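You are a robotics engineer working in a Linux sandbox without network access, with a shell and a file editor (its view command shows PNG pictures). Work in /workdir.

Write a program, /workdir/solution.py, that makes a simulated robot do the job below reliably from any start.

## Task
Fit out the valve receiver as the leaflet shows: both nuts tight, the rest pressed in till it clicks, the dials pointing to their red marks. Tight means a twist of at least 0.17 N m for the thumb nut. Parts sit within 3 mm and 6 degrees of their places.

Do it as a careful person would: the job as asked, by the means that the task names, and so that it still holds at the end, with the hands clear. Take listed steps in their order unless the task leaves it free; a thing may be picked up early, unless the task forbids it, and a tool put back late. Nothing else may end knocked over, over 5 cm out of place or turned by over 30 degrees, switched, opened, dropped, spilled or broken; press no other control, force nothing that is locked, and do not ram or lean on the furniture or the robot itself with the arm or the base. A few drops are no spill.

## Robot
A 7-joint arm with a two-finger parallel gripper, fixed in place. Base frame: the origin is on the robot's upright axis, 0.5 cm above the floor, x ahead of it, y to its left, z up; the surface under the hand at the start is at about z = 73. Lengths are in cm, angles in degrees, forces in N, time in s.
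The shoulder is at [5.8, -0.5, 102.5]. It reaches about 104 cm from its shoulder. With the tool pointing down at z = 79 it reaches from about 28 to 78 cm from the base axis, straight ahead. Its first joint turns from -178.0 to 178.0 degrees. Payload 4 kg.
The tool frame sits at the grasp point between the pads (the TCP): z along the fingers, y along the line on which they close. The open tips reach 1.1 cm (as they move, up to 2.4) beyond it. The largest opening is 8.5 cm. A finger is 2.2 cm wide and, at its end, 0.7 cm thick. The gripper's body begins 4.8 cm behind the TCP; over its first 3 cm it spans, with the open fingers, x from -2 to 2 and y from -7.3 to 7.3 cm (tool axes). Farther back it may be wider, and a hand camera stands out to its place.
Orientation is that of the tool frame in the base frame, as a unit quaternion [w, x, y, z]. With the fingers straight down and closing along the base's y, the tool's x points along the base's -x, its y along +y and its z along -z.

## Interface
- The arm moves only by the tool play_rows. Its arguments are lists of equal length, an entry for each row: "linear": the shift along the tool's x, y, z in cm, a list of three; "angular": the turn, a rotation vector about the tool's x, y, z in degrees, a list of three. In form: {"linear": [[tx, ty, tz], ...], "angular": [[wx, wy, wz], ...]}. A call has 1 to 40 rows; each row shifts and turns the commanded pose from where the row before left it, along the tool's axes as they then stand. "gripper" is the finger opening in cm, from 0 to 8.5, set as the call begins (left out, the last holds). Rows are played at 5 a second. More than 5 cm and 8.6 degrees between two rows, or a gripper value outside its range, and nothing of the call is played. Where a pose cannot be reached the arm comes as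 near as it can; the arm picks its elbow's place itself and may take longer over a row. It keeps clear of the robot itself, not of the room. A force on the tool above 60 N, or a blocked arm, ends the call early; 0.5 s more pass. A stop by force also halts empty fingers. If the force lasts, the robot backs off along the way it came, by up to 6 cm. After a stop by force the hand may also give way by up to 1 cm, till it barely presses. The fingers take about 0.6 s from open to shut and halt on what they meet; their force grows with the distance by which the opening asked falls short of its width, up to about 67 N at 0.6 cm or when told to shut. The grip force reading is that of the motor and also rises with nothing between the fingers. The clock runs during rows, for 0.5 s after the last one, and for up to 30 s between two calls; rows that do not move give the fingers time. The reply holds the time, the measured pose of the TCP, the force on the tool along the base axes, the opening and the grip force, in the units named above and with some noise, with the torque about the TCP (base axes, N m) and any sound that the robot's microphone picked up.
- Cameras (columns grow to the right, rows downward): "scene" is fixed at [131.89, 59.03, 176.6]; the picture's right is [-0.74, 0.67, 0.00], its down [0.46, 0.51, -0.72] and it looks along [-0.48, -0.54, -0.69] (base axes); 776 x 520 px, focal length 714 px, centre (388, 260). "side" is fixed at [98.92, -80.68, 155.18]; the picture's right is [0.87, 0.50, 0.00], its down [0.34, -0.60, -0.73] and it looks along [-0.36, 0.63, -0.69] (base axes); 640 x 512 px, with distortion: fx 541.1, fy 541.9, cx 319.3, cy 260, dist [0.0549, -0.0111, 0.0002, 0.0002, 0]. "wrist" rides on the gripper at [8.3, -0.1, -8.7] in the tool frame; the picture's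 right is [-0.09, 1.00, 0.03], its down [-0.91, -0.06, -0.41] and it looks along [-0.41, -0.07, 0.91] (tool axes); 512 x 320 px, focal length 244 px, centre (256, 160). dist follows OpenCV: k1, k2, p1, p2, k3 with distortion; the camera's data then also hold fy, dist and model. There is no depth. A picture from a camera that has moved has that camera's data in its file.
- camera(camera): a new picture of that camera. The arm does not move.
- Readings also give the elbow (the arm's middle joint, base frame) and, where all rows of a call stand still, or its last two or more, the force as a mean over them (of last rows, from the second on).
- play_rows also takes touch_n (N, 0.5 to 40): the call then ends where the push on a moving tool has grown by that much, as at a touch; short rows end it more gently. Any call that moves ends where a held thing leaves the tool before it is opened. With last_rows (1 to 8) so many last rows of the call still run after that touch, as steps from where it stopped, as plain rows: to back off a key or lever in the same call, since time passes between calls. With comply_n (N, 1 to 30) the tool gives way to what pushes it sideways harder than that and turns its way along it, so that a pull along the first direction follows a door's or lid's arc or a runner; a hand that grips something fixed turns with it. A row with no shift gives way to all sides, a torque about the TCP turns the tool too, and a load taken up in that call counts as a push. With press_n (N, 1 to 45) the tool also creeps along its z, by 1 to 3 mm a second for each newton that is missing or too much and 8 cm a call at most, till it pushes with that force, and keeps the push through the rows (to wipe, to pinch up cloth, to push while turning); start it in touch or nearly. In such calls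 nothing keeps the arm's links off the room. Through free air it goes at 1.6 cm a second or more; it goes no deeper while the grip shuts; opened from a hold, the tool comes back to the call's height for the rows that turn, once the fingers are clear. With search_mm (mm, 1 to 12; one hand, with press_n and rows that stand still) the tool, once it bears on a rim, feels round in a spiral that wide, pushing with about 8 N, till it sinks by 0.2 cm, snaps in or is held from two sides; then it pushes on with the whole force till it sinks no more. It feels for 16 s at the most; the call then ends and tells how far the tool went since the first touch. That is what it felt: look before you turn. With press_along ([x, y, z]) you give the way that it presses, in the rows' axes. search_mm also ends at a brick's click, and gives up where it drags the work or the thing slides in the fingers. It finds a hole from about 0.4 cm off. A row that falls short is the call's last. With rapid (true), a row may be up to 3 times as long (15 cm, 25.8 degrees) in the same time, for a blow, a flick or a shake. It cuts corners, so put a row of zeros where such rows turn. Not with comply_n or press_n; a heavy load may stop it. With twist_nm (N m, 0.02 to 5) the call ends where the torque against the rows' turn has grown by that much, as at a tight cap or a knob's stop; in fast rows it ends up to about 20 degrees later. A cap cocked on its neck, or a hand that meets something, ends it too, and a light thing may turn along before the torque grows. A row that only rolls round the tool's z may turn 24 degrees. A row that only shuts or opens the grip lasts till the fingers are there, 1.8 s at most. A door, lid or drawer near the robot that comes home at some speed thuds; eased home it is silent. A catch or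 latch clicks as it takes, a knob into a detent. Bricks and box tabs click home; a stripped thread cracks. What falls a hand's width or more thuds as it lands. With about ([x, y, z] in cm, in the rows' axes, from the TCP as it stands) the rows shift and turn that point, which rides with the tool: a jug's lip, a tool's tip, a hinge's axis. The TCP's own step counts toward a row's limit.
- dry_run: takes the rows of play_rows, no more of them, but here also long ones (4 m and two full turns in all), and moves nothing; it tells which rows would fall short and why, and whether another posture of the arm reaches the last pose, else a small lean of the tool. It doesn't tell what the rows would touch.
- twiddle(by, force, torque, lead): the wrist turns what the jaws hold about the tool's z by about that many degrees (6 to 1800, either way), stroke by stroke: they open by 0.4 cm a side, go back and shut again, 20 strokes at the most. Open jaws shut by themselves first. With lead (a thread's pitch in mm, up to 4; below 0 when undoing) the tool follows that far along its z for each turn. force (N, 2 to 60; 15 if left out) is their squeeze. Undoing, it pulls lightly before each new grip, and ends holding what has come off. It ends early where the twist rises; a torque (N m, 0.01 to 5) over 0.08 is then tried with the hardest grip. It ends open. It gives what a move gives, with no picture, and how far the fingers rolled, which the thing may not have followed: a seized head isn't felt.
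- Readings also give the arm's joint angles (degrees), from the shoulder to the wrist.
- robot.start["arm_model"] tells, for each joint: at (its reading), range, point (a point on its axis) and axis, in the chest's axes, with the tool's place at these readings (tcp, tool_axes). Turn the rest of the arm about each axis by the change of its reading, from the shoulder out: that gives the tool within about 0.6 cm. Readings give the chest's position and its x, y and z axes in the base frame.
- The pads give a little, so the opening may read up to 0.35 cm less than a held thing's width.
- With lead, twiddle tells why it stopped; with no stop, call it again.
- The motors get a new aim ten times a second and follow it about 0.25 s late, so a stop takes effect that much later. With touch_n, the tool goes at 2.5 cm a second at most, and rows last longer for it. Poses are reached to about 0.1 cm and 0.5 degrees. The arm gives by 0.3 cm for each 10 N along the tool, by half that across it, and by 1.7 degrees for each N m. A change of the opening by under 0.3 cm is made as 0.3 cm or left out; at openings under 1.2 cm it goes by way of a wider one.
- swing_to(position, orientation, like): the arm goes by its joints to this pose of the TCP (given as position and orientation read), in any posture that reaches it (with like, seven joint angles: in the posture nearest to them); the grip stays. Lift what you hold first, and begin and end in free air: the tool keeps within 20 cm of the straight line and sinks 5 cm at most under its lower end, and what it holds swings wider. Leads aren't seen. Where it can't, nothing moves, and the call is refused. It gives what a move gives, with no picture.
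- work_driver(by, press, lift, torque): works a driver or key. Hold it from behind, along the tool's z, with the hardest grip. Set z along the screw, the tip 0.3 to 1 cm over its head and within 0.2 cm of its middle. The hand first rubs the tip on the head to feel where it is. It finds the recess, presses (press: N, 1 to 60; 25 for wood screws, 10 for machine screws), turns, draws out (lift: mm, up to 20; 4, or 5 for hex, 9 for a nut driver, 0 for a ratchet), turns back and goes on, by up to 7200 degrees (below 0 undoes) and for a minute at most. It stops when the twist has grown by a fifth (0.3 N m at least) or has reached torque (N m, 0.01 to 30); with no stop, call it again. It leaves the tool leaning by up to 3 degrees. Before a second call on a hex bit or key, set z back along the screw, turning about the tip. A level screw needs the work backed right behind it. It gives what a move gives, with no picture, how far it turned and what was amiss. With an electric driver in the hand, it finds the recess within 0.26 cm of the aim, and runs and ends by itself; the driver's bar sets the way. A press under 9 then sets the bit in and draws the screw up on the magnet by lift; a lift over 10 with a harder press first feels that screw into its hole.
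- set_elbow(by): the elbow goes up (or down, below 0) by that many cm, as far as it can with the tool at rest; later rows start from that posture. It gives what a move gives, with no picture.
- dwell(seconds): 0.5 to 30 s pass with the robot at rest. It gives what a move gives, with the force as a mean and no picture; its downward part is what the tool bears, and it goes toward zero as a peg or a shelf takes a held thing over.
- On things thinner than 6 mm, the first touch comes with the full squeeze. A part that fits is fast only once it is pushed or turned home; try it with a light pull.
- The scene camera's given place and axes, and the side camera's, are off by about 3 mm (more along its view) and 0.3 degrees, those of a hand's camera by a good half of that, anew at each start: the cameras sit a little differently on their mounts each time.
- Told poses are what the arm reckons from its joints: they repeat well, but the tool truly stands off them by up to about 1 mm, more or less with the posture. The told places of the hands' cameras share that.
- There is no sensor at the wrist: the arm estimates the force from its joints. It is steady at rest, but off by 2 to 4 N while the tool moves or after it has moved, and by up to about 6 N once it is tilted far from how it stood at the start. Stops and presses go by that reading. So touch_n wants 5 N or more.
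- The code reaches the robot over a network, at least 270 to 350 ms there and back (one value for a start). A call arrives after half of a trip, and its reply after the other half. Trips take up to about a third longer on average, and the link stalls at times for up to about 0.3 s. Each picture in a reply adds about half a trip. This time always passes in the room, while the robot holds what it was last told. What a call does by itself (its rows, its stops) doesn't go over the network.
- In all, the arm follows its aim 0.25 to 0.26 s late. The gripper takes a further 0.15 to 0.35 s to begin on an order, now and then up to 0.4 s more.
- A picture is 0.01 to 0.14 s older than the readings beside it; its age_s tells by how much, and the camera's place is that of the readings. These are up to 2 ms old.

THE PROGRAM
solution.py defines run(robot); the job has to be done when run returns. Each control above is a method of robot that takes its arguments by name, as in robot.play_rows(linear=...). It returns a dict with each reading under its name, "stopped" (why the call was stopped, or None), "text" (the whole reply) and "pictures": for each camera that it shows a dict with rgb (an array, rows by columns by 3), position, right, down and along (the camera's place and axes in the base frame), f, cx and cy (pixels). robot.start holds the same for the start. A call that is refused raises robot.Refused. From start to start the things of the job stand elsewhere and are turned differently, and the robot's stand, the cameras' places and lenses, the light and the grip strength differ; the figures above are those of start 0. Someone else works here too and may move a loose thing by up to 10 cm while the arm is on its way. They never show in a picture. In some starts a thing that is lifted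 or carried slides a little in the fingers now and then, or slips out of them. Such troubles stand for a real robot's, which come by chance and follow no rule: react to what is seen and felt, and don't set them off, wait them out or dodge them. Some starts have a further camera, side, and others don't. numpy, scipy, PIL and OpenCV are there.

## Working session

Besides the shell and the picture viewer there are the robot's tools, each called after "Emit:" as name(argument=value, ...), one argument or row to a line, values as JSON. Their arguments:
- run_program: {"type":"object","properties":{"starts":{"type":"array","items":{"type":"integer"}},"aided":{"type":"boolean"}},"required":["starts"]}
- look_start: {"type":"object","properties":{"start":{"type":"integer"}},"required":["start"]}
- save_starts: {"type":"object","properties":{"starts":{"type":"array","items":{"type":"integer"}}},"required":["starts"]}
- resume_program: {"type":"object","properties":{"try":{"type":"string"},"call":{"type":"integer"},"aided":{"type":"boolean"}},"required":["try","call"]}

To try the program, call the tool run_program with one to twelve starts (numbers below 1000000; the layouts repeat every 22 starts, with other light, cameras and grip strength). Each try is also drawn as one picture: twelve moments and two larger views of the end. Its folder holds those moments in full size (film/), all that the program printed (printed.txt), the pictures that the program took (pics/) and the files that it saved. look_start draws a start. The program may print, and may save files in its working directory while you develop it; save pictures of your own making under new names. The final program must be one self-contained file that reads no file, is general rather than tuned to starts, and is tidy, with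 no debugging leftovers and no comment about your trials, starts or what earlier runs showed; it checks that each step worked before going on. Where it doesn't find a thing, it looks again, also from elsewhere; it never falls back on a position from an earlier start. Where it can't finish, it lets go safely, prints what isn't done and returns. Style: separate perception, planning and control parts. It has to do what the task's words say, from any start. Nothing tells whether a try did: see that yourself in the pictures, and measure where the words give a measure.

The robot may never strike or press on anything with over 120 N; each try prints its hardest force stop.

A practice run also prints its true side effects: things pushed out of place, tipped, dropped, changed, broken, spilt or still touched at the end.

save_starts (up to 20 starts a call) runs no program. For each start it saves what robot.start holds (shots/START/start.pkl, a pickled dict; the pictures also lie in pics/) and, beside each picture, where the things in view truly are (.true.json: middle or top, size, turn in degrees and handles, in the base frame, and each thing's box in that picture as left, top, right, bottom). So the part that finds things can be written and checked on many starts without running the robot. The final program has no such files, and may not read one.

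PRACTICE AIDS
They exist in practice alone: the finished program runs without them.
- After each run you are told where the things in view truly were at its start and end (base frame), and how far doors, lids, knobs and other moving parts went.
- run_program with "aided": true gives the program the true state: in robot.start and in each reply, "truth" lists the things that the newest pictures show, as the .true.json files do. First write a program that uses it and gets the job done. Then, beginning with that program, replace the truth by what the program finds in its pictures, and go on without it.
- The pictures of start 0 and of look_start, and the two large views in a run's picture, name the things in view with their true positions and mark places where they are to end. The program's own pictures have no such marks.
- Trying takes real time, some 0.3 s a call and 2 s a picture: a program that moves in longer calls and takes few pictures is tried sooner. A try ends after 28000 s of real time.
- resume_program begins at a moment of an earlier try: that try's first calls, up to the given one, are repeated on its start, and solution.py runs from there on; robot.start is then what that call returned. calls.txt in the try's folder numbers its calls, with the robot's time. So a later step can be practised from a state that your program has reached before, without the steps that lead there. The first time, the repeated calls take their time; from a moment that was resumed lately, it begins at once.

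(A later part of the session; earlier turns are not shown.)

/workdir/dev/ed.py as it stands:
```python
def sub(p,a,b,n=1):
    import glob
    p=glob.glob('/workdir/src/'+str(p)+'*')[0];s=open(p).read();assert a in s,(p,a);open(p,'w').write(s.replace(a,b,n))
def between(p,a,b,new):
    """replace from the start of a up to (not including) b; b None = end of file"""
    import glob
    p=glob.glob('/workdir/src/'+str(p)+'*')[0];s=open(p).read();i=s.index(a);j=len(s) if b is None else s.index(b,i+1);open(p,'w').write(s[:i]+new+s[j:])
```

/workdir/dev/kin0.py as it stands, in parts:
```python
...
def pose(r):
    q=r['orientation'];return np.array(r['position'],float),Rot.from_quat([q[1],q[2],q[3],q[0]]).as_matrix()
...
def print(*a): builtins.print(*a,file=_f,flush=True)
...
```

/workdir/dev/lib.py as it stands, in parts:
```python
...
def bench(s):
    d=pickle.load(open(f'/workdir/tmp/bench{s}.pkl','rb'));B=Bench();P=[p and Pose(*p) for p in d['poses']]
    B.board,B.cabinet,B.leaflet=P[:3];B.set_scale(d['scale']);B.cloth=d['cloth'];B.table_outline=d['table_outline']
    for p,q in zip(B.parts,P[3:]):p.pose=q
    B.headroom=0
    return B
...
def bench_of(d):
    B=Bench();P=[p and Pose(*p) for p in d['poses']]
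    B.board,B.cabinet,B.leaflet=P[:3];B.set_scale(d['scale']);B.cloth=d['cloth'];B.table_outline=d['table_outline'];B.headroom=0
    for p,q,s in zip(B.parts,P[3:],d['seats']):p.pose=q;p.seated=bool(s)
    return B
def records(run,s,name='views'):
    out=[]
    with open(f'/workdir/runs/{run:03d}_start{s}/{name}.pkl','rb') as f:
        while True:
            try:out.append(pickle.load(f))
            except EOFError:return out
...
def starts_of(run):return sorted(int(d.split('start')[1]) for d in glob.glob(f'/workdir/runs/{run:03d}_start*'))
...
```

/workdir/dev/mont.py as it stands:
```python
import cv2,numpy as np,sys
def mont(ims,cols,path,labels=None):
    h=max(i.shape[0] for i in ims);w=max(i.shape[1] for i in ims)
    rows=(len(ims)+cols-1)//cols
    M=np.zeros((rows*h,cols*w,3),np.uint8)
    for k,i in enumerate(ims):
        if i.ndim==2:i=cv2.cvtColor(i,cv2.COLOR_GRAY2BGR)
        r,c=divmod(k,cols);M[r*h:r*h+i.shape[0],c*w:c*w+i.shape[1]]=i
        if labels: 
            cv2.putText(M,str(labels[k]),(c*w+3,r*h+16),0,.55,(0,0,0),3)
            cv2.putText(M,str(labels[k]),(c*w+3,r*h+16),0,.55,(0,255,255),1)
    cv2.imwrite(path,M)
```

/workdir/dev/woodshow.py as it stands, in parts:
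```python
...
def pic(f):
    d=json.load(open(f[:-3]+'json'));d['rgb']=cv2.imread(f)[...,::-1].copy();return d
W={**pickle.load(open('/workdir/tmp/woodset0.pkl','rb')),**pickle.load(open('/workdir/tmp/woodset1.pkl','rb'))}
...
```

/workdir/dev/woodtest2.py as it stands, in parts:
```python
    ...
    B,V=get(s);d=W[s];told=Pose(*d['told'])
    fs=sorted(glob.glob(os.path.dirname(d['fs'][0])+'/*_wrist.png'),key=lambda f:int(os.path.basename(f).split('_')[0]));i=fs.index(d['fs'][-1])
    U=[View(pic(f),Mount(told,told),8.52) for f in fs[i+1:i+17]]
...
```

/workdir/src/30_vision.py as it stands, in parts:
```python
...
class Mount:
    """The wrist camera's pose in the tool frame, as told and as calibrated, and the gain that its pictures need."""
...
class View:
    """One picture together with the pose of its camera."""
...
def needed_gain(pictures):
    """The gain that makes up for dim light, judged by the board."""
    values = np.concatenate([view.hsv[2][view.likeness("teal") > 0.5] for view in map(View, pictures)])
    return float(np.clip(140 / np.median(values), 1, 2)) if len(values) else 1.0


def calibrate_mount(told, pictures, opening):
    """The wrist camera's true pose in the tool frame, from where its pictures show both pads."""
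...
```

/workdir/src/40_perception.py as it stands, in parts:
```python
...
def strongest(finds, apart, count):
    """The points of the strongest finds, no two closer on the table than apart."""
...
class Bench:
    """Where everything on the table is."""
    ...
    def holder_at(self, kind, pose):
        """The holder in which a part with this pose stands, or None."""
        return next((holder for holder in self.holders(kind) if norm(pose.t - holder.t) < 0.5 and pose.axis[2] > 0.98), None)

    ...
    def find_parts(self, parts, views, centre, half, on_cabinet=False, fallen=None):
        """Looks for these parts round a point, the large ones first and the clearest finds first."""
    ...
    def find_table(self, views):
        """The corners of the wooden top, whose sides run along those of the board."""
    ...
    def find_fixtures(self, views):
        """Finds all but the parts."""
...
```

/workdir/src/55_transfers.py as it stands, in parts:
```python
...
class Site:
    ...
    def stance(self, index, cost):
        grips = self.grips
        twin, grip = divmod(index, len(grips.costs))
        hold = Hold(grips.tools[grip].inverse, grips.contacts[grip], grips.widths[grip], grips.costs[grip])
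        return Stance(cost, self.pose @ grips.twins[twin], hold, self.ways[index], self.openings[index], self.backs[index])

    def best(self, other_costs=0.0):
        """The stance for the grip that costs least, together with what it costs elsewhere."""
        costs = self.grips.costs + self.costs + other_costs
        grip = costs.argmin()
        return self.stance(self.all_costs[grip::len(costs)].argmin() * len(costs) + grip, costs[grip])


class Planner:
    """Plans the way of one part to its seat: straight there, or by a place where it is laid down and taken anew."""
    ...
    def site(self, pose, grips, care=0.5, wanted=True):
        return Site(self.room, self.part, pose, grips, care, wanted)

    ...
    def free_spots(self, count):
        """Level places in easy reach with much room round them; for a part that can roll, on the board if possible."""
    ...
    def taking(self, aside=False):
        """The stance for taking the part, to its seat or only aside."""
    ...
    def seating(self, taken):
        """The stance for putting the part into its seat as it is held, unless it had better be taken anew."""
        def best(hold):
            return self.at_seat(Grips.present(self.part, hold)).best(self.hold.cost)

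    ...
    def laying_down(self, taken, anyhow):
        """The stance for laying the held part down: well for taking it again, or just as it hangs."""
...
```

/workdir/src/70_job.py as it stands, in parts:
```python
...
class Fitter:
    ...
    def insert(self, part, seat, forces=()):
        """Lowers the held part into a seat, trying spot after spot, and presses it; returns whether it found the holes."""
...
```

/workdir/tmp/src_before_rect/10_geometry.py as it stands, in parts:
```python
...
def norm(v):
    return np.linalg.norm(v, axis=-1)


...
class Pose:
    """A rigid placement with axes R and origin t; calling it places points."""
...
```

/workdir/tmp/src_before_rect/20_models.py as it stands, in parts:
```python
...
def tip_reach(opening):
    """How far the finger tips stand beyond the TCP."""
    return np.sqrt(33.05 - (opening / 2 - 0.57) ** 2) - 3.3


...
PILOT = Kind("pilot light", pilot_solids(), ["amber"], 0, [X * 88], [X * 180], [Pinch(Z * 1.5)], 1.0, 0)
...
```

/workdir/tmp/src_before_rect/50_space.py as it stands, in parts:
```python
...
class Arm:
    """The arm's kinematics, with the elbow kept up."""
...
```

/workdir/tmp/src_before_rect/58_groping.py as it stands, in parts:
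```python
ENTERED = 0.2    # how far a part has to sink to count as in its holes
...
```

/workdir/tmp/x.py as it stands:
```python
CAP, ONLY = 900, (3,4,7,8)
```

```bash
cd /workdir && python - <<'EOF'
import sys,re;sys.path.insert(0,'dev')
from ed import sub
sub('70','''            if not hand.clicked and landing > surface - ENTERED:
''','''            would_tip = part.kind is PILOT and landing > -ENTERED and poke < 4    # its round pin is on the rim
            if not hand.clicked and landing > surface - ENTERED and not would_tip:
''')
sub('55','''RIM_COST = 3.5 ''','''SHALLOW_COST = 1.5    # of carrying a part to its seat in the very tips of the fingers
RIM_COST = 3.5 ''')
sub('55','''        site.costs += RIM_COST''','''        site.costs += SHALLOW_COST * (tip_reach(grips.widths) - grips.contacts[:, 2] < 0.25)
        site.costs += RIM_COST''')
sub('55','''        if best.cost > 4:
''','''        if best.cost > 4 + 0.5 * min(self.part.relays, 3):
''')
sub('40','''    presses: int = 0
''','''    presses: int = 0
    relays: int = 0
''')
sub('70','''        hand = self.hand
        if not self.bench.holder_at(part.kind, stance.part):
''','''        hand = self.hand
        part.relays += 1
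        if not self.bench.holder_at(part.kind, stance.part):
''')
sub('55','''    def free_spots(self, count):
        """Level places in easy reach with much room round them; for a part that can roll, on the board if possible."""
''','''    def free_spots(self):
        """Roomy level places in easy reach, some of them near the part; for one that can roll, on the board if possible."""
''')
sub('55','''        return strongest([find for find in zip(scores, grid) if np.isfinite(find[0])], 8, count)
''','''        scores, grid = scores[np.isfinite(scores)], grid[np.isfinite(scores)]
        near = strongest(zip(scores - norm(grid - self.part.middle) / 7, grid), 8, 2)
        return strongest([*product([np.inf], near), *zip(scores, grid)], 8, 5)
''')
sub('55','self.free_spots(4)','self.free_spots()')
EOF
grep -A4 "^def tip_reach" src/*.py; cd dev; cat > smallplan.py <<'EOF'
"""planned routes of the small parts from their first inspection"""
from lib import *
for run,s in [(run,s) for run in map(int,sys.argv[2:]) for s in starts_of(run)][int(sys.argv[1])::2]:
    out=[];R=records(run,s)
    for idx in(3,4,7,8):
        r=next((r for r in R if 'inspect' in r['name'] and r['part']==idx and r['state']['poses'][3+idx]),None)
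        if not r:continue
        B=bench_of(r['state']);p=B.parts[idx];arm=Arm({'chest position':r['state']['shoulder']-6*X});B.table=R[0]['state']['table']+.08
        route=[];t0=time.process_time()
        for leg in range(5):
            st=Planner(arm,B,p).taking()
            if not st:route.append('NONE');break
            d=tip_reach(st.hold.width)-st.hold.contact[2];p.tried.append(st.tool)
            p.pose=st.part;P=Planner(arm,B,p,st.hold)
            if P.seating(st):route.append(f'{d:.2f}>seat {st.cost:.1f}');break
            l=P.laying_down(st,False)
            if not l:route.append(f'NOWHERE');break
            route.append(f"{d:.2f}>{'H' if B.holder_at(p.kind,l.part) else ''}{norm(l.part.t-p.pose.t):.0f}cm {st.cost:.1f}");p.pose=l.part;p.relays+=1
        out.append(p.kind.name[0]+': '+', '.join(route))
    print(s,' | '.join(out),flush=True)
EOF
python smallplan.py 0 38 & python smallplan.py 1 38; wait
```

```text
src/20_models.py:def tip_reach(opening):
src/20_models.py-    """How far the finger tips stand beyond the TCP."""
src/20_models.py-    return np.sqrt(33.05 - (opening / 2 - 0.57) ** 2) - 3.3
src/20_models.py-
src/20_models.py-
314 c: 0.35>21cm 4.5, 0.35>seat 2.7 | c: 0.35>21cm 4.6, 0.35>seat 2.7 | p: 0.90>seat 0.1 | o: 0.48>6cm 4.5, 0.35>seat 3.0
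310 c: 0.10>51cm 6.2, 0.48>seat 2.4 | c: 0.48>seat 3.3 | p: 0.10>16cm 6.1, 0.60>seat 2.1
345 c: 0.35>23cm 5.3, 0.48>seat 2.4 | c: 0.35>35cm 4.4, 0.48>seat 2.4 | p: 0.35>55cm 5.9, 0.60>seat 2.2
401 c: 0.35>44cm 4.6, 0.48>seat 2.4 | c: 0.35>8cm 4.2, 0.35>seat 2.5
323 c: 0.35>seat 4.9 | c: 0.48>23cm 5.3, 0.48>seat 2.4 | p: 0.10>H13cm 6.1, 0.90>seat 0.1 | o: NONE
403 c: NONE | c: 0.10>22cm 5.3, 0.48>seat 2.3 | p: 0.35>seat 2.3 | o: 0.60>seat 2.5
405 c: 0.10>12cm 5.8, 0.48>seat 2.6 | c: 0.35>14cm 5.5, 0.48>seat 2.5 | p: 0.48>5cm 3.5, 0.60>seat 2.2 | o: 0.10>15cm 6.2, 0.48>seat 2.6
132017 c: 0.48>seat 2.9 | c: 0.10>13cm 6.1, 0.35>seat 2.6 | p: 0.35>27cm 5.6, 0.48>seat 2.4 | o: 0.60>seat 2.6
400 c: 0.35>5cm 3.8, 0.48>seat 2.4 | c: 0.48>31cm 4.0, 0.48>seat 2.4 | p: 0.35>27cm 4.6, 0.60>seat 2.1 | o: 1.30>24cm 7.4, 0.60>H18cm 6.0, 1.30>seat 0.4
402 c: 0.35>23cm 4.6, 0.35>seat 2.6 | c: 0.10>26cm 5.8, 0.35>seat 2.7 | p: 0.90>seat 0.1 | o: 0.48>2cm 4.5, 0.35>seat 3.0
404 c: 0.35>17cm 5.4, 0.48>seat 2.6 | c: 0.35>15cm 5.5, 0.48>seat 2.6 | p: 0.35>13cm 4.0, 0.60>seat 2.1 | o: 0.10>14cm 5.4, 0.35>seat 2.9
22007 c: NONE | c: 0.35>22cm 5.5, 0.48>seat 2.3 | p: 0.60>seat 2.7
```

```bash
cd /workdir; grep -n -A8 "def ground" src/50_space.py; cd dev; cat > gain2.py <<'EOF'
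from woodshow import *
for s in sorted(W)[int(sys.argv[1])::2]:
    d=W[s];told=Pose(*d['told']);P=[pic(f) for f in d['fs']];g=needed_gain(P)
    if g<1.3:continue
    M=calibrate_mount(told,P,8.52) if s not in(345,336) else Mount(told,told,g)
    fs=sorted(glob.glob(os.path.dirname(d['fs'][0])+'/*_wrist.png'),key=lambda f:int(os.path.basename(f).split('_')[0]));i=fs.index(d['fs'][-1]);out=[]
    for m in(replace(M,gain=1),M):
        B=Bench();V=[View(p,m,8.52) for p in P];ok=B.find_fixtures(V);U=[View(pic(f),m,8.52) for f in fs[i+1:i+17]]
        if ok:B.find_table(V+U);B.find_parts(B.parts,U,B.board.t,(58,34));q=[p.quality for p in B.parts if p.pose]
        out.append(f"{ok} {[p.kind.name for p in B.lost]} q {min(q):.2f} {np.mean(q):.2f}")
    print(s,'%.2f'%g,' -> '.join(out),flush=True)
EOF
timeout 550 python gain2.py 0 & timeout 550 python gain2.py 1; wait
```

```text
1 1.31 True [] q 0.71 1.01 -> True [] q 0.76 1.01
176019 1.39 True [] q 0.57 0.84 -> True [] q 0.61 0.87
43 1.37 True [] q 0.71 0.88 -> True [] q 0.70 0.88
314 1.51 True [] q 0.60 0.93 -> True [] q 0.49 0.97
325 1.54 True [] q 0.75 0.92 -> True [] q 0.79 0.97
345 1.57 True ['condenser'] q 0.57 0.79 -> True [] q 0.39 0.74
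110014 1.39 True [] q 0.73 0.96 -> True [] q 0.77 0.98
```

```bash
cd /workdir; sed -n '/^class Room/,/def arm_gaps/p' src/50_space.py; echo "CAP, ONLY = 1500, (3,4,7,8)" > tmp/x.py; python dev/build.py tmp/x.py
```

```text
class Room:
    """The free space over the bench, with one part (the one being handled) left out."""

    def __init__(self, arm, bench, but=None):
        self.arm, self.ground, self.points = arm, bench.safe_ground, bench.obstacles(but)
        self.relief = Relief(self.ground, self.points, arm.shoulder, 110, 0.4)
        self.swing_floor = bench.table + (12 if bench.lost else 7)
        self.bench, self.close_ups = bench, {}

    def close_up(self, point):
        """A finer relief round a point."""
        key = tuple(np.round(point[:2]))
        if key not in self.close_ups:
            self.close_ups[key] = Relief(self.ground, self.points, point, 13, 0.1)
        return self.close_ups[key]

    def arm_gaps(self, joints):
2967 lines
```

Emit:
run_program(
  starts=[314,345,22007,310,401,403,406,407,408,409,410,411],
  aided=true,
)

```text
start 314: the program ran to its end; ended at 556 s after 249 calls; force stops 0; side effects: none; picture: runs/039_start314/film.png
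truly, at the start (base frame, cm): receiver cabinet middle [45.2, 47.0, 78.2], turned 136.0 degrees; iron transformer middle [20.8, 61.7, 76.8], turned 150.0 degrees; red valve middle [58.1, 31.4, 78.9], turned 36.0 degrees; gold valve middle [61.0, 10.2, 75.6], turned -165.0 degrees; silver valve middle [52.4, 27.0, 78.9], turned -129.0 degrees; green tuning coil middle [65.1, 24.2, 78.4], turned 138.0 degrees; orange tuning coil middle [70.2, 18.9, 74.8], turned -131.0 degrees; plug-in condenser middle [52.9, 22.3, 75.5], turned -9.0 degrees; plug-in condenser middle [74.1, 32.3, 74.9], turned 124.0 degrees; tuning dial middle [34.8, 61.6, 75.8], turned 150.0 degrees; tuning dial middle [16.0, 76.9, 75.1], turned -150.0 degrees; pilot light middle [62.2, 35.4, 76.6], turned 130.0 degrees; thumb nut middle [29.8, 44.6, 75.6], turned 116.0 degrees; thumb nut middle [27.9, 60.5, 75.6], turned -149.0 degrees; loudspeaker horn middle [23.8, 52.9, 80.1], turned -132.0 degrees; receiver leaflet middle [28.3, 27.3, 87.3], turned 138.0 degrees
truly, at the end (base frame, cm): receiver cabinet middle [45.3, 47.1, 78.2], turned 136.0 degrees; iron transformer middle [20.8, 61.8, 76.8], turned 150.0 degrees; red valve middle [58.1, 31.4, 78.9], turned 36.0 degrees; gold valve middle [61.0, 10.2, 75.6], turned -165.0 degrees; silver valve middle [52.4, 27.0, 78.9], turned -129.0 degrees; green tuning coil middle [65.1, 24.2, 78.4], turned 138.0 degrees; orange tuning coil middle [51.8, 38.3, 83.1], turned 136.0 degrees; plug-in condenser middle [43.1, 48.4, 81.9], turned 136.0 degrees; plug-in condenser middle [46.8, 44.9, 81.9], turned 136.0 degrees; tuning dial middle [34.9, 61.7, 75.8], turned 150.0 degrees; tuning dial middle [16.0, 76.9, 75.1], turned -150.0 degrees; pilot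 light middle [43.3, 54.6, 82.0], turned 159.0 degrees; thumb nut middle [29.9, 44.7, 75.6], turned 116.0 degrees; thumb nut middle [27.9, 60.5, 75.6], turned -149.0 degrees; loudspeaker horn middle [23.9, 52.9, 80.1], turned -132.0 degrees; teal project board middle [43.6, 44.0, 76.4], turned 138.0 degrees

start 345: the program ran to its end; ended at 683 s after 278 calls; force stops 0; side effects: none; picture: runs/039_start345/film.png
truly, at the start (base frame, cm): receiver cabinet middle [61.1, 28.9, 78.1], turned 21.0 degrees; iron transformer middle [37.9, 47.8, 76.6], turned -44.0 degrees; red valve middle [68.8, -2.0, 76.2], turned 131.0 degrees; gold valve middle [67.8, 4.3, 78.8], turned -51.0 degrees; silver valve middle [63.8, 7.6, 78.8], turned 43.0 degrees; green tuning coil middle [76.0, 4.5, 78.3], turned -53.0 degrees; orange tuning coil middle [70.6, 7.7, 75.4], turned -52.0 degrees; plug-in condenser middle [75.9, 10.1, 75.3], turned -73.0 degrees; plug-in condenser middle [79.8, 21.5, 74.6], turned -45.0 degrees; tuning dial middle [52.4, 45.3, 75.7], turned -176.0 degrees; tuning dial middle [37.3, 61.2, 75.0], turned -165.0 degrees; pilot light middle [83.5, 10.2, 75.4], turned 8.0 degrees; thumb nut middle [50.9, 50.5, 75.5], turned 27.0 degrees; thumb nut middle [46.5, 53.6, 75.5], turned -91.0 degrees; loudspeaker horn middle [39.4, 39.0, 80.0], turned -141.0 degrees; receiver leaflet middle [41.1, 11.9, 87.2], turned 130.0 degrees
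truly, at the end (base frame, cm): receiver cabinet middle [61.1, 28.9, 78.1], turned 21.0 degrees; iron transformer middle [38.0, 47.8, 76.6], turned -44.0 degrees; red valve middle [68.8, -2.0, 76.2], turned 131.0 degrees; gold valve middle [67.8, 4.3, 78.8], turned -51.0 degrees; silver valve middle [63.8, 7.6, 78.8], turned 43.0 degrees; green tuning coil middle [76.0, 4.5, 78.3], turned -53.0 degrees; orange tuning coil middle [50.4, 26.8, 82.9], turned -159.0 degrees; plug-in condenser middle [58.5, 28.5, 81.7], turned 20.0 degrees; plug-in condenser middle [63.4, 30.3, 81.7], turned 20.0 degrees; tuning dial middle [52.4, 45.3, 75.7], turned -176.0 degrees; tuning dial middle [37.3, 61.2, 75.0], turned -165.0 degrees; pilot light middle [68.8, 27.4, 81.8], turned -92.0 degrees; thumb nut middle [50.9, 50.5, 75.5], turned 27.0 degrees; thumb nut middle [46.5, 53.6, 75.5], turned -91.0 degrees; loudspeaker horn middle [39.4, 39.0, 80.0], turned -141.0 degrees; receiver leaflet middle [41.1, 11.9, 87.2], turned 130.0 degrees

start 22007: the program ran to its end; ended at 792 s after 347 calls; force stops 0; side effects: none; picture: runs/039_start22007/film.png
truly, at the start (base frame, cm): receiver cabinet middle [49.6, 18.9, 78.3], turned 39.0 degrees; iron transformer middle [65.9, -10.1, 76.8], turned 90.0 degrees; red valve middle [64.2, 37.7, 76.4], turned -55.0 degrees; gold valve middle [59.7, 40.5, 76.4], turned -4.0 degrees; silver valve middle [85.2, 51.5, 75.6], turned 161.0 degrees; green tuning coil middle [62.1, 51.4, 78.5], turned -89.0 degrees; orange tuning coil middle [49.4, 45.9, 75.2], turned 53.0 degrees; plug-in condenser middle [66.8, 58.0, 74.6], turned 14.0 degrees; plug-in condenser middle [63.8, 45.4, 75.4], turned -153.0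 degrees; tuning dial middle [54.8, 1.4, 75.8], turned 138.0 degrees; tuning dial middle [53.6, -6.7, 75.8], turned 66.0 degrees; pilot light middle [48.3, 53.8, 74.7], turned 175.0 degrees; thumb nut middle [71.1, 14.5, 75.6], turned 137.0 degrees; thumb nut middle [76.8, -5.0, 74.8], turned -109.0 degrees; loudspeaker horn middle [63.5, -3.2, 77.9], turned -89.0 degrees; teal project board middle [62.5, 21.0, 76.4], turned -89.0 degrees
truly, at the end (base frame, cm): receiver cabinet middle [49.5, 18.9, 78.3], turned 39.0 degrees; iron transformer middle [65.9, -10.1, 76.8], turned 90.0 degrees; red valve middle [64.2, 37.7, 76.4], turned -55.0 degrees; gold valve middle [59.7, 40.5, 76.4], turned -3.0 degrees; silver valve middle [85.2, 51.5, 75.6], turned 161.0 degrees; green tuning coil middle [55.6, 45.9, 78.5], turned -90.0 degrees; orange tuning coil middle [39.3, 13.4, 82.8], turned -142.0 degrees; plug-in condenser middle [46.9, 17.7, 81.9], turned -141.0 degrees; plug-in condenser middle [51.1, 21.1, 82.1], turned -141.0 degrees; tuning dial middle [54.8, 1.5, 75.8], turned 138.0 degrees; tuning dial middle [53.6, -6.7, 75.8], turned 66.0 degrees; pilot light middle [57.4, 20.0, 82.5], turned 108.0 degrees; thumb nut middle [71.2, 14.5, 75.6], turned 137.0 degrees; thumb nut middle [76.8, -5.0, 74.8], turned -109.0 degrees; loudspeaker horn middle [63.5, -3.2, 77.9], turned -89.0 degrees; teal project board middle [62.5, 21.0, 76.4], turned -89.0 degrees
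Setback with the condenser: the fingers did not get hold of it.
Setback with the condenser: there is no way to take it.
Setback with the condenser: there is no way to take it.
Setback with the orange coil: it slipped out of the fingers.

start 310: the program ran to its end; ended at 740 s after 315 calls; force stops 0; side effects: none; picture: runs/039_start310/film.png
truly, at the start (base frame, cm): receiver cabinet middle [70.9, -8.3, 77.7], turned -15.0 degrees; iron transformer middle [41.9, 23.5, 75.7], turned 174.0 degrees; red valve middle [53.6, -46.5, 75.0], turned -46.0 degrees; gold valve middle [46.1, -56.5, 75.0], turned -21.0 degrees; silver valve middle [48.9, -27.4, 78.5], turned 90.0 degrees; green tuning coil middle [55.8, -39.2, 78.0], turned 90.0 degrees; orange tuning coil middle [60.2, -28.8, 75.5], turned 173.0 degrees; plug-in condenser middle [60.4, -37.4, 74.9], turned 125.0 degrees; plug-in condenser middle [62.5, 26.7, 74.9], turned 29.0 degrees; tuning dial middle [66.8, 10.9, 75.2], turned -75.0 degrees; tuning dial middle [62.5, 21.7, 75.2], turned 46.0 degrees; pilot light middle [59.1, -44.5, 74.1], turned 101.0 degrees; thumb nut middle [58.9, 8.7, 75.1], turned -81.0 degrees; thumb nut middle [66.5, -35.9, 75.1], turned -92.0 degrees; loudspeaker horn middle [51.0, 6.3, 77.4], turned 1.0 degrees; receiver leaflet middle [33.1, -8.4, 86.7], turned 90.0 degrees
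truly, at the end (base frame, cm): receiver cabinet middle [71.0, -8.3, 77.6], turned -14.0 degrees; iron transformer middle [41.9, 23.5, 75.6], turned 176.0 degrees; red valve middle [90.5, -34.3, 75.0], turned -57.0 degrees; gold valve middle [46.3, -61.6, 75.0], turned -22.0 degrees; silver valve middle [48.9, -27.4, 78.5], turned 90.0 degrees; green tuning coil middle [55.8, -39.2, 78.0], turned 90.0 degrees; orange tuning coil middle [60.7, -3.5, 83.2], turned 166.0 degrees; plug-in condenser middle [68.6, -7.0, 81.6], turned 166.0 degrees; plug-in condenser middle [73.9, -8.4, 81.4], turned 166.0 degrees; tuning dial middle [66.8, 10.8, 75.2], turned -75.0 degrees; tuning dial middle [62.5, 21.7, 75.2], turned 46.0 degrees; pilot light middle [76.9, -14.2, 81.3], turned -43.0 degrees; thumb nut middle [58.9, 8.6, 75.1], turned -81.0 degrees; thumb nut middle [66.5, -35.9, 75.1], turned -92.0 degrees; loudspeaker horn middle [51.0, 6.3, 77.4], turned 1.0 degrees; teal project board middle [55.7, -8.4, 75.8], turned 90.0 degrees
Setback with the condenser: the fingers did not get hold of it.
Setback with the pilot light: it slipped out of the fingers.

start 401: the program ran to its end; ended at 655 s after 274 calls; force stops 0; side effects: none; picture: runs/039_start401/film.png
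truly, at the start (base frame, cm): receiver cabinet middle [61.6, -32.4, 77.9], turned 15.0 degrees; iron transformer middle [55.0, -0.1, 76.4], turned 74.0 degrees; red valve middle [62.5, -57.1, 76.0], turned 55.0 degrees; gold valve middle [46.2, -52.2, 78.6], turned -91.0 degrees; silver valve middle [51.2, -46.3, 75.9], turned 137.0 degrees; green tuning coil middle [52.2, -57.9, 78.0], turned 84.0 degrees; orange tuning coil middle [55.0, -53.2, 75.1], turned -155.0 degrees; plug-in condenser middle [40.0, -60.9, 74.9], turned -66.0 degrees; plug-in condenser middle [71.4, -50.4, 74.3], turned 77.0 degrees; tuning dial middle [65.4, -10.1, 75.4], turned -65.0 degrees; tuning dial middle [63.1, 2.6, 75.4], turned 37.0 degrees; pilot light middle [61.1, -68.1, 74.4], turned -70.0 degrees; thumb nut middle [58.7, -11.0, 75.3], turned 18.0 degrees; thumb nut middle [58.5, -7.0, 75.3], turned 20.0 degrees; loudspeaker horn middle [50.5, -7.3, 79.8], turned 174.0 degrees; receiver leaflet middle [32.2, -27.9, 86.9], turned 84.0 degrees
truly, at the end (base frame, cm): receiver cabinet middle [61.6, -32.4, 77.9], turned 15.0 degrees; iron transformer middle [55.0, -0.1, 76.4], turned 74.0 degrees; red valve middle [62.5, -57.1, 76.0], turned 54.0 degrees; gold valve middle [46.2, -52.2, 78.6], turned -91.0 degrees; silver valve middle [51.2, -46.3, 75.9], turned 137.0 degrees; green tuning coil middle [52.2, -57.9, 78.0], turned 84.0 degrees; orange tuning coil middle [50.6, -33.4, 82.7], turned 16.0 degrees; plug-in condenser middle [64.0, -31.2, 81.5], turned 16.0 degrees; plug-in condenser middle [58.9, -32.5, 81.5], turned 15.0 degrees; tuning dial middle [65.4, -10.1, 75.4], turned -65.0 degrees; tuning dial middle [63.1, 2.5, 75.4], turned 37.0 degrees; pilot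 light middle [69.2, -34.6, 81.6], turned -50.0 degrees; thumb nut middle [58.7, -11.0, 75.3], turned 18.0 degrees; thumb nut middle [58.5, -7.0, 75.3], turned 20.0 degrees; loudspeaker horn middle [50.5, -7.3, 79.8], turned 174.0 degrees; receiver leaflet middle [32.2, -27.9, 86.9], turned 84.0 degrees

start 403: the program ran to its end; ended at 549 s after 241 calls; force stops 0; side effects: none; picture: runs/039_start403/film.png
truly, at the start (base frame, cm): receiver cabinet middle [49.6, 18.9, 78.3], turned 39.0 degrees; iron transformer middle [65.9, -10.1, 76.8], turned 90.0 degrees; red valve middle [64.3, 38.2, 76.4], turned -54.0 degrees; gold valve middle [59.7, 41.0, 76.3], turned 0.0 degrees; silver valve middle [82.5, 51.3, 75.6], turned 163.0 degrees; green tuning coil middle [62.2, 51.4, 78.5], turned -89.0 degrees; orange tuning coil middle [49.5, 45.9, 75.2], turned 53.0 degrees; plug-in condenser middle [66.8, 58.0, 74.6], turned 14.0 degrees; plug-in condenser middle [63.8, 45.4, 75.4], turned -153.0 degrees; tuning dial middle [54.8, 1.4, 75.8], turned 138.0 degrees; tuning dial middle [53.6, -6.8, 75.8], turned 66.0 degrees; pilot light middle [46.3, 54.4, 74.7], turned -2.0 degrees; thumb nut middle [71.1, 14.5, 75.6], turned 137.0 degrees; thumb nut middle [76.8, -5.0, 74.8], turned -109.0 degrees; loudspeaker horn middle [63.5, -3.2, 77.9], turned -89.0 degrees
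truly, at the end (base frame, cm): receiver cabinet middle [49.6, 18.8, 78.3], turned 39.0 degrees; iron transformer middle [65.9, -10.2, 76.8], turned 90.0 degrees; red valve middle [64.3, 38.2, 76.4], turned -54.0 degrees; gold valve middle [59.7, 40.9, 76.3], turned 0.0 degrees; silver valve middle [82.5, 51.3, 75.6], turned 163.0 degrees; green tuning coil middle [55.6, 45.8, 78.5], turned -90.0 degrees; orange tuning coil middle [39.4, 13.3, 82.9], turned 40.0 degrees; plug-in condenser middle [46.9, 17.6, 81.9], turned -142.0 degrees; plug-in condenser middle [51.2, 21.0, 82.1], turned -142.0 degrees; tuning dial middle [54.8, 1.4, 75.8], turned 138.0 degrees; tuning dial middle [53.6, -6.8, 75.8], turned 66.0 degrees; pilot light middle [57.5, 19.9, 82.5], turned -84.0 degrees; thumb nut middle [71.2, 14.5, 75.6], turned 137.0 degrees; thumb nut middle [76.8, -5.0, 74.8], turned -109.0 degrees; loudspeaker horn middle [63.5, -3.2, 77.9], turned -89.0 degrees; teal project board middle [62.5, 20.9, 76.4], turned -89.0 degrees
Setback with the condenser: there is no way to take it.
Setback with the condenser: there is no way to take it.

start 406: the program ran to its end; ended at 817 s after 338 calls; force stops 0; side effects: none; picture: runs/039_start406/film.png
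truly, at the start (base frame, cm): receiver cabinet middle [60.3, -6.0, 78.5], turned 93.0 degrees; iron transformer middle [42.7, 24.6, 76.9], turned -79.0 degrees; red valve middle [59.8, -43.5, 75.7], turned -48.0 degrees; gold valve middle [52.3, -43.5, 76.0], turned 14.0 degrees; silver valve middle [48.8, -36.6, 76.3], turned -118.0 degrees; green tuning coil middle [59.8, -36.7, 78.6], turned 96.0 degrees; orange tuning coil middle [59.2, -23.4, 76.4], turned -21.0 degrees; plug-in condenser middle [70.3, -41.5, 74.8], turned -83.0 degrees; plug-in condenser middle [70.4, -38.3, 75.6], turned 2.0 degrees; tuning dial middle [65.8, 14.1, 76.0], turned -166.0 degrees; tuning dial middle [56.2, 26.4, 76.0], turned -177.0 degrees; pilot light middle [57.8, -30.3, 75.6], turned -102.0 degrees; thumb nut middle [48.4, 0.6, 75.8], turned 24.0 degrees; thumb nut middle [60.2, 31.2, 75.0], turned -21.0 degrees; loudspeaker horn middle [48.0, 13.8, 80.4], turned -174.0 degrees; receiver leaflet middle [34.4, -8.9, 87.4], turned 96.0 degrees
truly, at the end (base frame, cm): receiver cabinet middle [60.4, -5.9, 78.5], turned 93.0 degrees; iron transformer middle [42.7, 24.6, 76.9], turned -79.0 degrees; red valve middle [59.8, -43.5, 75.7], turned -48.0 degrees; gold valve middle [52.3, -43.5, 76.0], turned 14.0 degrees; silver valve middle [48.8, -36.7, 76.3], turned -121.0 degrees; green tuning coil middle [59.8, -36.7, 78.6], turned 96.0 degrees; orange tuning coil middle [59.1, -17.1, 83.4], turned -86.0 degrees; plug-in condenser middle [59.7, -3.3, 82.2], turned 94.0 degrees; plug-in condenser middle [60.0, -8.6, 82.2], turned 93.0 degrees; tuning dial middle [65.9, 14.1, 76.0], turned -166.0 degrees; tuning dial middle [56.3, 26.4, 76.0], turned -177.0 degrees; pilot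 light middle [64.2, 1.2, 82.3], turned -51.0 degrees; thumb nut middle [48.5, 0.6, 75.8], turned 24.0 degrees; thumb nut middle [60.2, 31.2, 75.0], turned -21.0 degrees; loudspeaker horn middle [48.0, 13.8, 80.4], turned -174.0 degrees; teal project board middle [56.9, -6.7, 76.5], turned 96.0 degrees
Setback with the pilot light: it slipped out of the fingers.

start 407: the program ran to its end; ended at 673 s after 314 calls; force stops 0; side effects: none; picture: runs/039_start407/film.png
truly, at the start (base frame, cm): receiver cabinet middle [66.0, -22.9, 77.7], turned -12.0 degrees; iron transformer middle [53.7, 10.9, 76.1], turned 78.0 degrees; red valve middle [49.3, -69.8, 74.9], turned -41.0 degrees; gold valve middle [65.0, -51.3, 75.6], turned -54.0 degrees; silver valve middle [52.1, -42.0, 75.7], turned -32.0 degrees; green tuning coil middle [54.3, -53.5, 77.9], turned 86.0 degrees; orange tuning coil middle [41.3, -52.5, 74.5], turned -125.0 degrees; plug-in condenser middle [58.0, -51.9, 74.8], turned 155.0 degrees; plug-in condenser middle [66.6, -59.7, 74.5], turned -8.0 degrees; tuning dial middle [68.6, -2.0, 75.1], turned 156.0 degrees; tuning dial middle [65.0, 7.3, 75.1], turned 136.0 degrees; pilot light middle [61.0, -44.0, 74.8], turned 102.0 degrees; thumb nut middle [62.4, -9.3, 75.0], turned -39.0 degrees; thumb nut middle [63.0, 11.9, 75.0], turned 69.0 degrees; loudspeaker horn middle [58.0, -1.1, 77.3], turned -100.0 degrees; receiver leaflet middle [34.0, -20.6, 86.5], turned 86.0 degrees
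truly, at the end (base frame, cm): receiver cabinet middle [66.0, -22.9, 77.7], turned -12.0 degrees; iron transformer middle [53.7, 10.9, 76.1], turned 78.0 degrees; red valve middle [49.3, -69.8, 74.9], turned -41.0 degrees; gold valve middle [65.0, -51.4, 75.6], turned -54.0 degrees; silver valve middle [52.2, -42.0, 75.7], turned -33.0 degrees; green tuning coil middle [54.3, -53.5, 77.9], turned 86.0 degrees; orange tuning coil middle [55.1, -18.6, 82.9], turned 168.0 degrees; plug-in condenser middle [63.4, -21.8, 81.6], turned 168.0 degrees; plug-in condenser middle [68.9, -22.9, 81.6], turned -12.0 degrees; tuning dial middle [68.6, -2.0, 75.1], turned 156.0 degrees; tuning dial middle [65.0, 7.3, 75.2], turned 136.0 degrees; pilot light middle [72.2, -28.7, 81.7], turned 129.0 degrees; thumb nut middle [62.4, -9.3, 75.0], turned -39.0 degrees; thumb nut middle [63.0, 11.9, 75.0], turned 69.0 degrees; loudspeaker horn middle [58.0, -1.1, 77.3], turned -100.0 degrees; receiver leaflet middle [34.0, -20.6, 86.5], turned 86.0 degrees
Setback with the condenser: the fingers did not get hold of it.

start 408: the program ran to its end; ended at 843 s after 364 calls; force stops 0; side effects: none; picture: runs/039_start408/film.png
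truly, at the start (base frame, cm): receiver cabinet middle [60.5, 3.4, 77.8], turned 1.0 degrees; iron transformer middle [54.4, 32.9, 76.4], turned 91.0 degrees; red valve middle [49.7, -26.2, 75.9], turned -70.0 degrees; gold valve middle [39.0, -30.8, 75.2], turned 166.0 degrees; silver valve middle [78.0, -18.0, 75.2], turned -40.0 degrees; green tuning coil middle [58.1, -27.4, 78.0], turned 91.0 degrees; orange tuning coil middle [66.1, -35.0, 74.4], turned -158.0 degrees; plug-in condenser middle [69.7, -30.4, 74.9], turned 71.0 degrees; plug-in condenser middle [56.2, -35.0, 74.3], turned -50.0 degrees; tuning dial middle [69.8, 21.0, 75.1], turned 18.0 degrees; tuning dial middle [65.2, 33.0, 75.4], turned 86.0 degrees; pilot light middle [54.3, -27.6, 75.1], turned -59.0 degrees; thumb nut middle [60.4, 15.4, 75.3], turned -8.0 degrees; thumb nut middle [33.4, 30.0, 74.5], turned 95.0 degrees; loudspeaker horn middle [50.2, 22.4, 77.6], turned 4.0 degrees; receiver leaflet middle [35.0, 1.4, 86.9], turned 91.0 degrees
truly, at the end (base frame, cm): receiver cabinet middle [60.6, 3.4, 77.8], turned 1.0 degrees; iron transformer middle [54.5, 32.9, 76.4], turned 91.0 degrees; red valve middle [49.6, -26.1, 76.0], turned -70.0 degrees; gold valve middle [39.8, -23.4, 75.2], turned 166.0 degrees; silver valve middle [93.4, 5.5, 75.2], turned -41.0 degrees; green tuning coil middle [57.9, -27.4, 78.0], turned 91.0 degrees; orange tuning coil middle [49.8, 5.1, 82.7], turned 1.0 degrees; plug-in condenser middle [63.2, 4.0, 81.5], turned -179.0 degrees; plug-in condenser middle [58.0, 4.0, 81.5], turned -180.0 degrees; tuning dial middle [69.9, 21.0, 75.1], turned 19.0 degrees; tuning dial middle [65.3, 32.9, 75.4], turned 85.0 degrees; pilot light middle [67.3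, -0.5, 81.6], turned -82.0 degrees; thumb nut middle [60.4, 15.4, 75.3], turned -8.0 degrees; thumb nut middle [33.4, 30.0, 74.5], turned 95.0 degrees; loudspeaker horn middle [50.3, 22.5, 77.6], turned 4.0 degrees; receiver leaflet middle [35.0, 1.4, 86.9], turned 91.0 degrees

start 409: the program ran to its end; ended at 678 s after 289 calls; force stops 0; side effects: none; picture: runs/039_start409/film.png
truly, at the start (base frame, cm): receiver cabinet middle [48.9, 47.8, 77.4], turned 39.0 degrees; iron transformer middle [18.2, 55.5, 75.9], turned 126.0 degrees; red valve middle [67.3, 17.2, 78.1], turned 139.0 degrees; gold valve middle [59.1, 19.7, 75.5], turned -168.0 degrees; silver valve middle [72.7, 28.8, 75.5], turned -10.0 degrees; green tuning coil middle [70.7, 23.1, 77.6], turned 139.0 degrees; orange tuning coil middle [72.6, 14.4, 74.2], turned -109.0 degrees; plug-in condenser middle [66.3, 32.4, 74.6], turned -41.0 degrees; plug-in condenser middle [76.2, 33.6, 74.4], turned 139.0 degrees; tuning dial middle [43.1, 64.0, 74.6], turned -162.0 degrees; tuning dial middle [29.8, 66.9, 74.9], turned -46.0 degrees; pilot light middle [77.9, 20.6, 73.8], turned 24.0 degrees; thumb nut middle [36.1, 56.3, 74.8], turned -81.0 degrees; thumb nut middle [23.4, 70.3, 74.0], turned -51.0 degrees; loudspeaker horn middle [27.4, 51.2, 79.4], turned -131.0 degrees; receiver leaflet middle [33.2, 25.5, 86.4], turned 139.0 degrees
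truly, at the end (base frame, cm): receiver cabinet middle [49.1, 47.9, 77.4], turned 39.0 degrees; iron transformer middle [18.3, 55.5, 75.9], turned 126.0 degrees; red valve middle [67.3, 17.3, 78.1], turned 139.0 degrees; gold valve middle [59.2, 19.7, 75.5], turned -168.0 degrees; silver valve middle [72.8, 28.9, 75.5], turned -10.0 degrees; green tuning coil middle [70.7, 23.1, 77.6], turned 139.0 degrees; orange tuning coil middle [39.4, 42.4, 82.4], turned 39.0 degrees; plug-in condenser middle [46.7, 46.7, 81.1], turned 39.0 degrees; plug-in condenser middle [50.8, 50.1, 81.1], turned -140.0 degrees; tuning dial middle [43.2, 64.1, 74.6], turned -162.0 degrees; tuning dial middle [29.8, 66.9, 74.9], turned -46.0 degrees; pilot light middle [57.1, 49.0, 81.2], turned -74.0 degrees; thumb nut middle [36.2, 56.3, 74.8], turned -81.0 degrees; thumb nut middle [23.4, 70.3, 74.0], turned -51.0 degrees; loudspeaker horn middle [27.5, 51.3, 79.4], turned -131.0 degrees; receiver leaflet middle [33.2, 25.5, 86.4], turned 139.0 degrees

start 410: the program ran to its end; ended at 546 s after 258 calls; force stops 0; side effects: none; picture: runs/039_start410/film.png
truly, at the start (base frame, cm): receiver cabinet middle [52.0, 36.8, 78.0], turned -131.0 degrees; iron transformer middle [75.8, 22.4, 76.5], turned -52.0 degrees; red valve middle [26.1, 68.7, 75.4], turned 92.0 degrees; gold valve middle [38.3, 69.1, 76.1], turned 7.0 degrees; silver valve middle [41.0, 60.6, 76.1], turned -21.0 degrees; green tuning coil middle [31.0, 62.5, 78.2], turned -45.0 degrees; orange tuning coil middle [17.9, 60.5, 74.5], turned -104.0 degrees; plug-in condenser middle [26.0, 53.0, 75.2], turned -37.0 degrees; plug-in condenser middle [28.1, 49.9, 75.2], turned 152.0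 degrees; tuning dial middle [60.8, 24.1, 75.6], turned 108.0 degrees; tuning dial middle [76.5, 9.6, 74.8], turned -106.0 degrees; pilot light middle [24.7, 55.9, 75.2], turned -35.0 degrees; thumb nut middle [64.4, 11.5, 74.9], turned -47.0 degrees; thumb nut middle [71.2, 24.9, 75.4], turned 57.0 degrees; loudspeaker horn middle [71.0, 32.2, 79.9], turned 45.0 degrees
truly, at the end (base frame, cm): receiver cabinet middle [52.0, 36.8, 78.0], turned -131.0 degrees; iron transformer middle [75.8, 22.4, 76.5], turned -52.0 degrees; red valve middle [26.1, 68.7, 75.4], turned 92.0 degrees; gold valve middle [38.4, 69.1, 76.1], turned 7.0 degrees; silver valve middle [41.0, 60.6, 76.1], turned -22.0 degrees; green tuning coil middle [31.0, 62.5, 78.2], turned -45.0 degrees; orange tuning coil middle [60.4, 43.7, 82.8], turned 48.0 degrees; plug-in condenser middle [54.1, 38.4, 81.6], turned -131.0 degrees; plug-in condenser middle [50.7, 34.5, 81.6], turned -131.0 degrees; tuning dial middle [60.8, 24.1, 75.6], turned 108.0 degrees; tuning dial middle [76.5, 9.6, 74.8], turned -106.0 degrees; pilot light middle [44.5, 34.4, 81.7], turned 2.0 degrees; thumb nut middle [64.4, 11.5, 74.9], turned -47.0 degrees; thumb nut middle [71.2, 24.9, 75.4], turned 57.0 degrees; loudspeaker horn middle [71.0, 32.2, 79.9], turned 45.0 degrees; receiver leaflet middle [67.6, 58.0, 87.1], turned -45.0 degrees

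start 411: the program ran to its end; ended at 798 s after 319 calls; force stops 0; side effects: none; picture: runs/039_start411/film.png
truly, at the start (base frame, cm): receiver cabinet middle [61.1, 28.8, 78.1], turned 21.0 degrees; iron transformer middle [38.0, 47.8, 76.6], turned -44.0 degrees; red valve middle [68.4, -2.5, 76.2], turned -160.0 degrees; gold valve middle [67.8, 4.3, 78.8], turned -51.0 degrees; silver valve middle [63.8, 7.5, 78.8], turned 43.0 degrees; green tuning coil middle [76.0, 4.5, 78.3], turned -53.0 degrees; orange tuning coil middle [70.7, 7.8, 75.4], turned -52.0 degrees; plug-in condenser middle [75.9, 10.1, 75.3], turned -73.0 degrees; plug-in condenser middle [79.6, 21.1, 74.6], turned -25.0 degrees; tuning dial middle [52.4, 45.3, 75.7], turned -176.0 degrees; tuning dial middle [37.3, 61.2, 75.0], turned -165.0 degrees; pilot light middle [83.5, 10.2, 75.4], turned 8.0 degrees; thumb nut middle [50.9, 50.5, 75.5], turned 27.0 degrees; thumb nut middle [46.5, 53.6, 75.5], turned -91.0 degrees; loudspeaker horn middle [39.4, 39.0, 80.0], turned -141.0 degrees; receiver leaflet middle [41.1, 11.9, 87.2], turned 130.0 degrees
truly, at the end (base frame, cm): receiver cabinet middle [61.1, 28.9, 78.1], turned 21.0 degrees; iron transformer middle [38.0, 47.8, 76.6], turned -44.0 degrees; red valve middle [68.4, -2.5, 76.2], turned -160.0 degrees; gold valve middle [48.9, 65.0, 75.5], turned 47.0 degrees; silver valve middle [63.8, 7.6, 78.8], turned 43.0 degrees; green tuning coil middle [76.0, 4.5, 78.3], turned -53.0 degrees; orange tuning coil middle [50.4, 26.8, 82.9], turned 21.0 degrees; plug-in condenser middle [58.5, 28.5, 81.7], turned -160.0 degrees; plug-in condenser middle [63.4, 30.3, 81.7], turned 20.0 degrees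; tuning dial middle [52.4, 45.3, 75.7], turned -176.0 degrees; tuning dial middle [37.3, 61.2, 75.0], turned -165.0 degrees; pilot light middle [68.8, 27.4, 81.8], turned -93.0 degrees; thumb nut middle [50.9, 50.5, 75.5], turned 27.0 degrees; thumb nut middle [46.5, 53.6, 75.5], turned -91.0 degrees; loudspeaker horn middle [39.4, 39.0, 80.0], turned -141.0 degrees; receiver leaflet middle [41.1, 11.9, 87.2], turned 130.0 degrees
Setback with the orange coil: there is no way to take it.
Setback with the orange coil: there is no way to take it.
```

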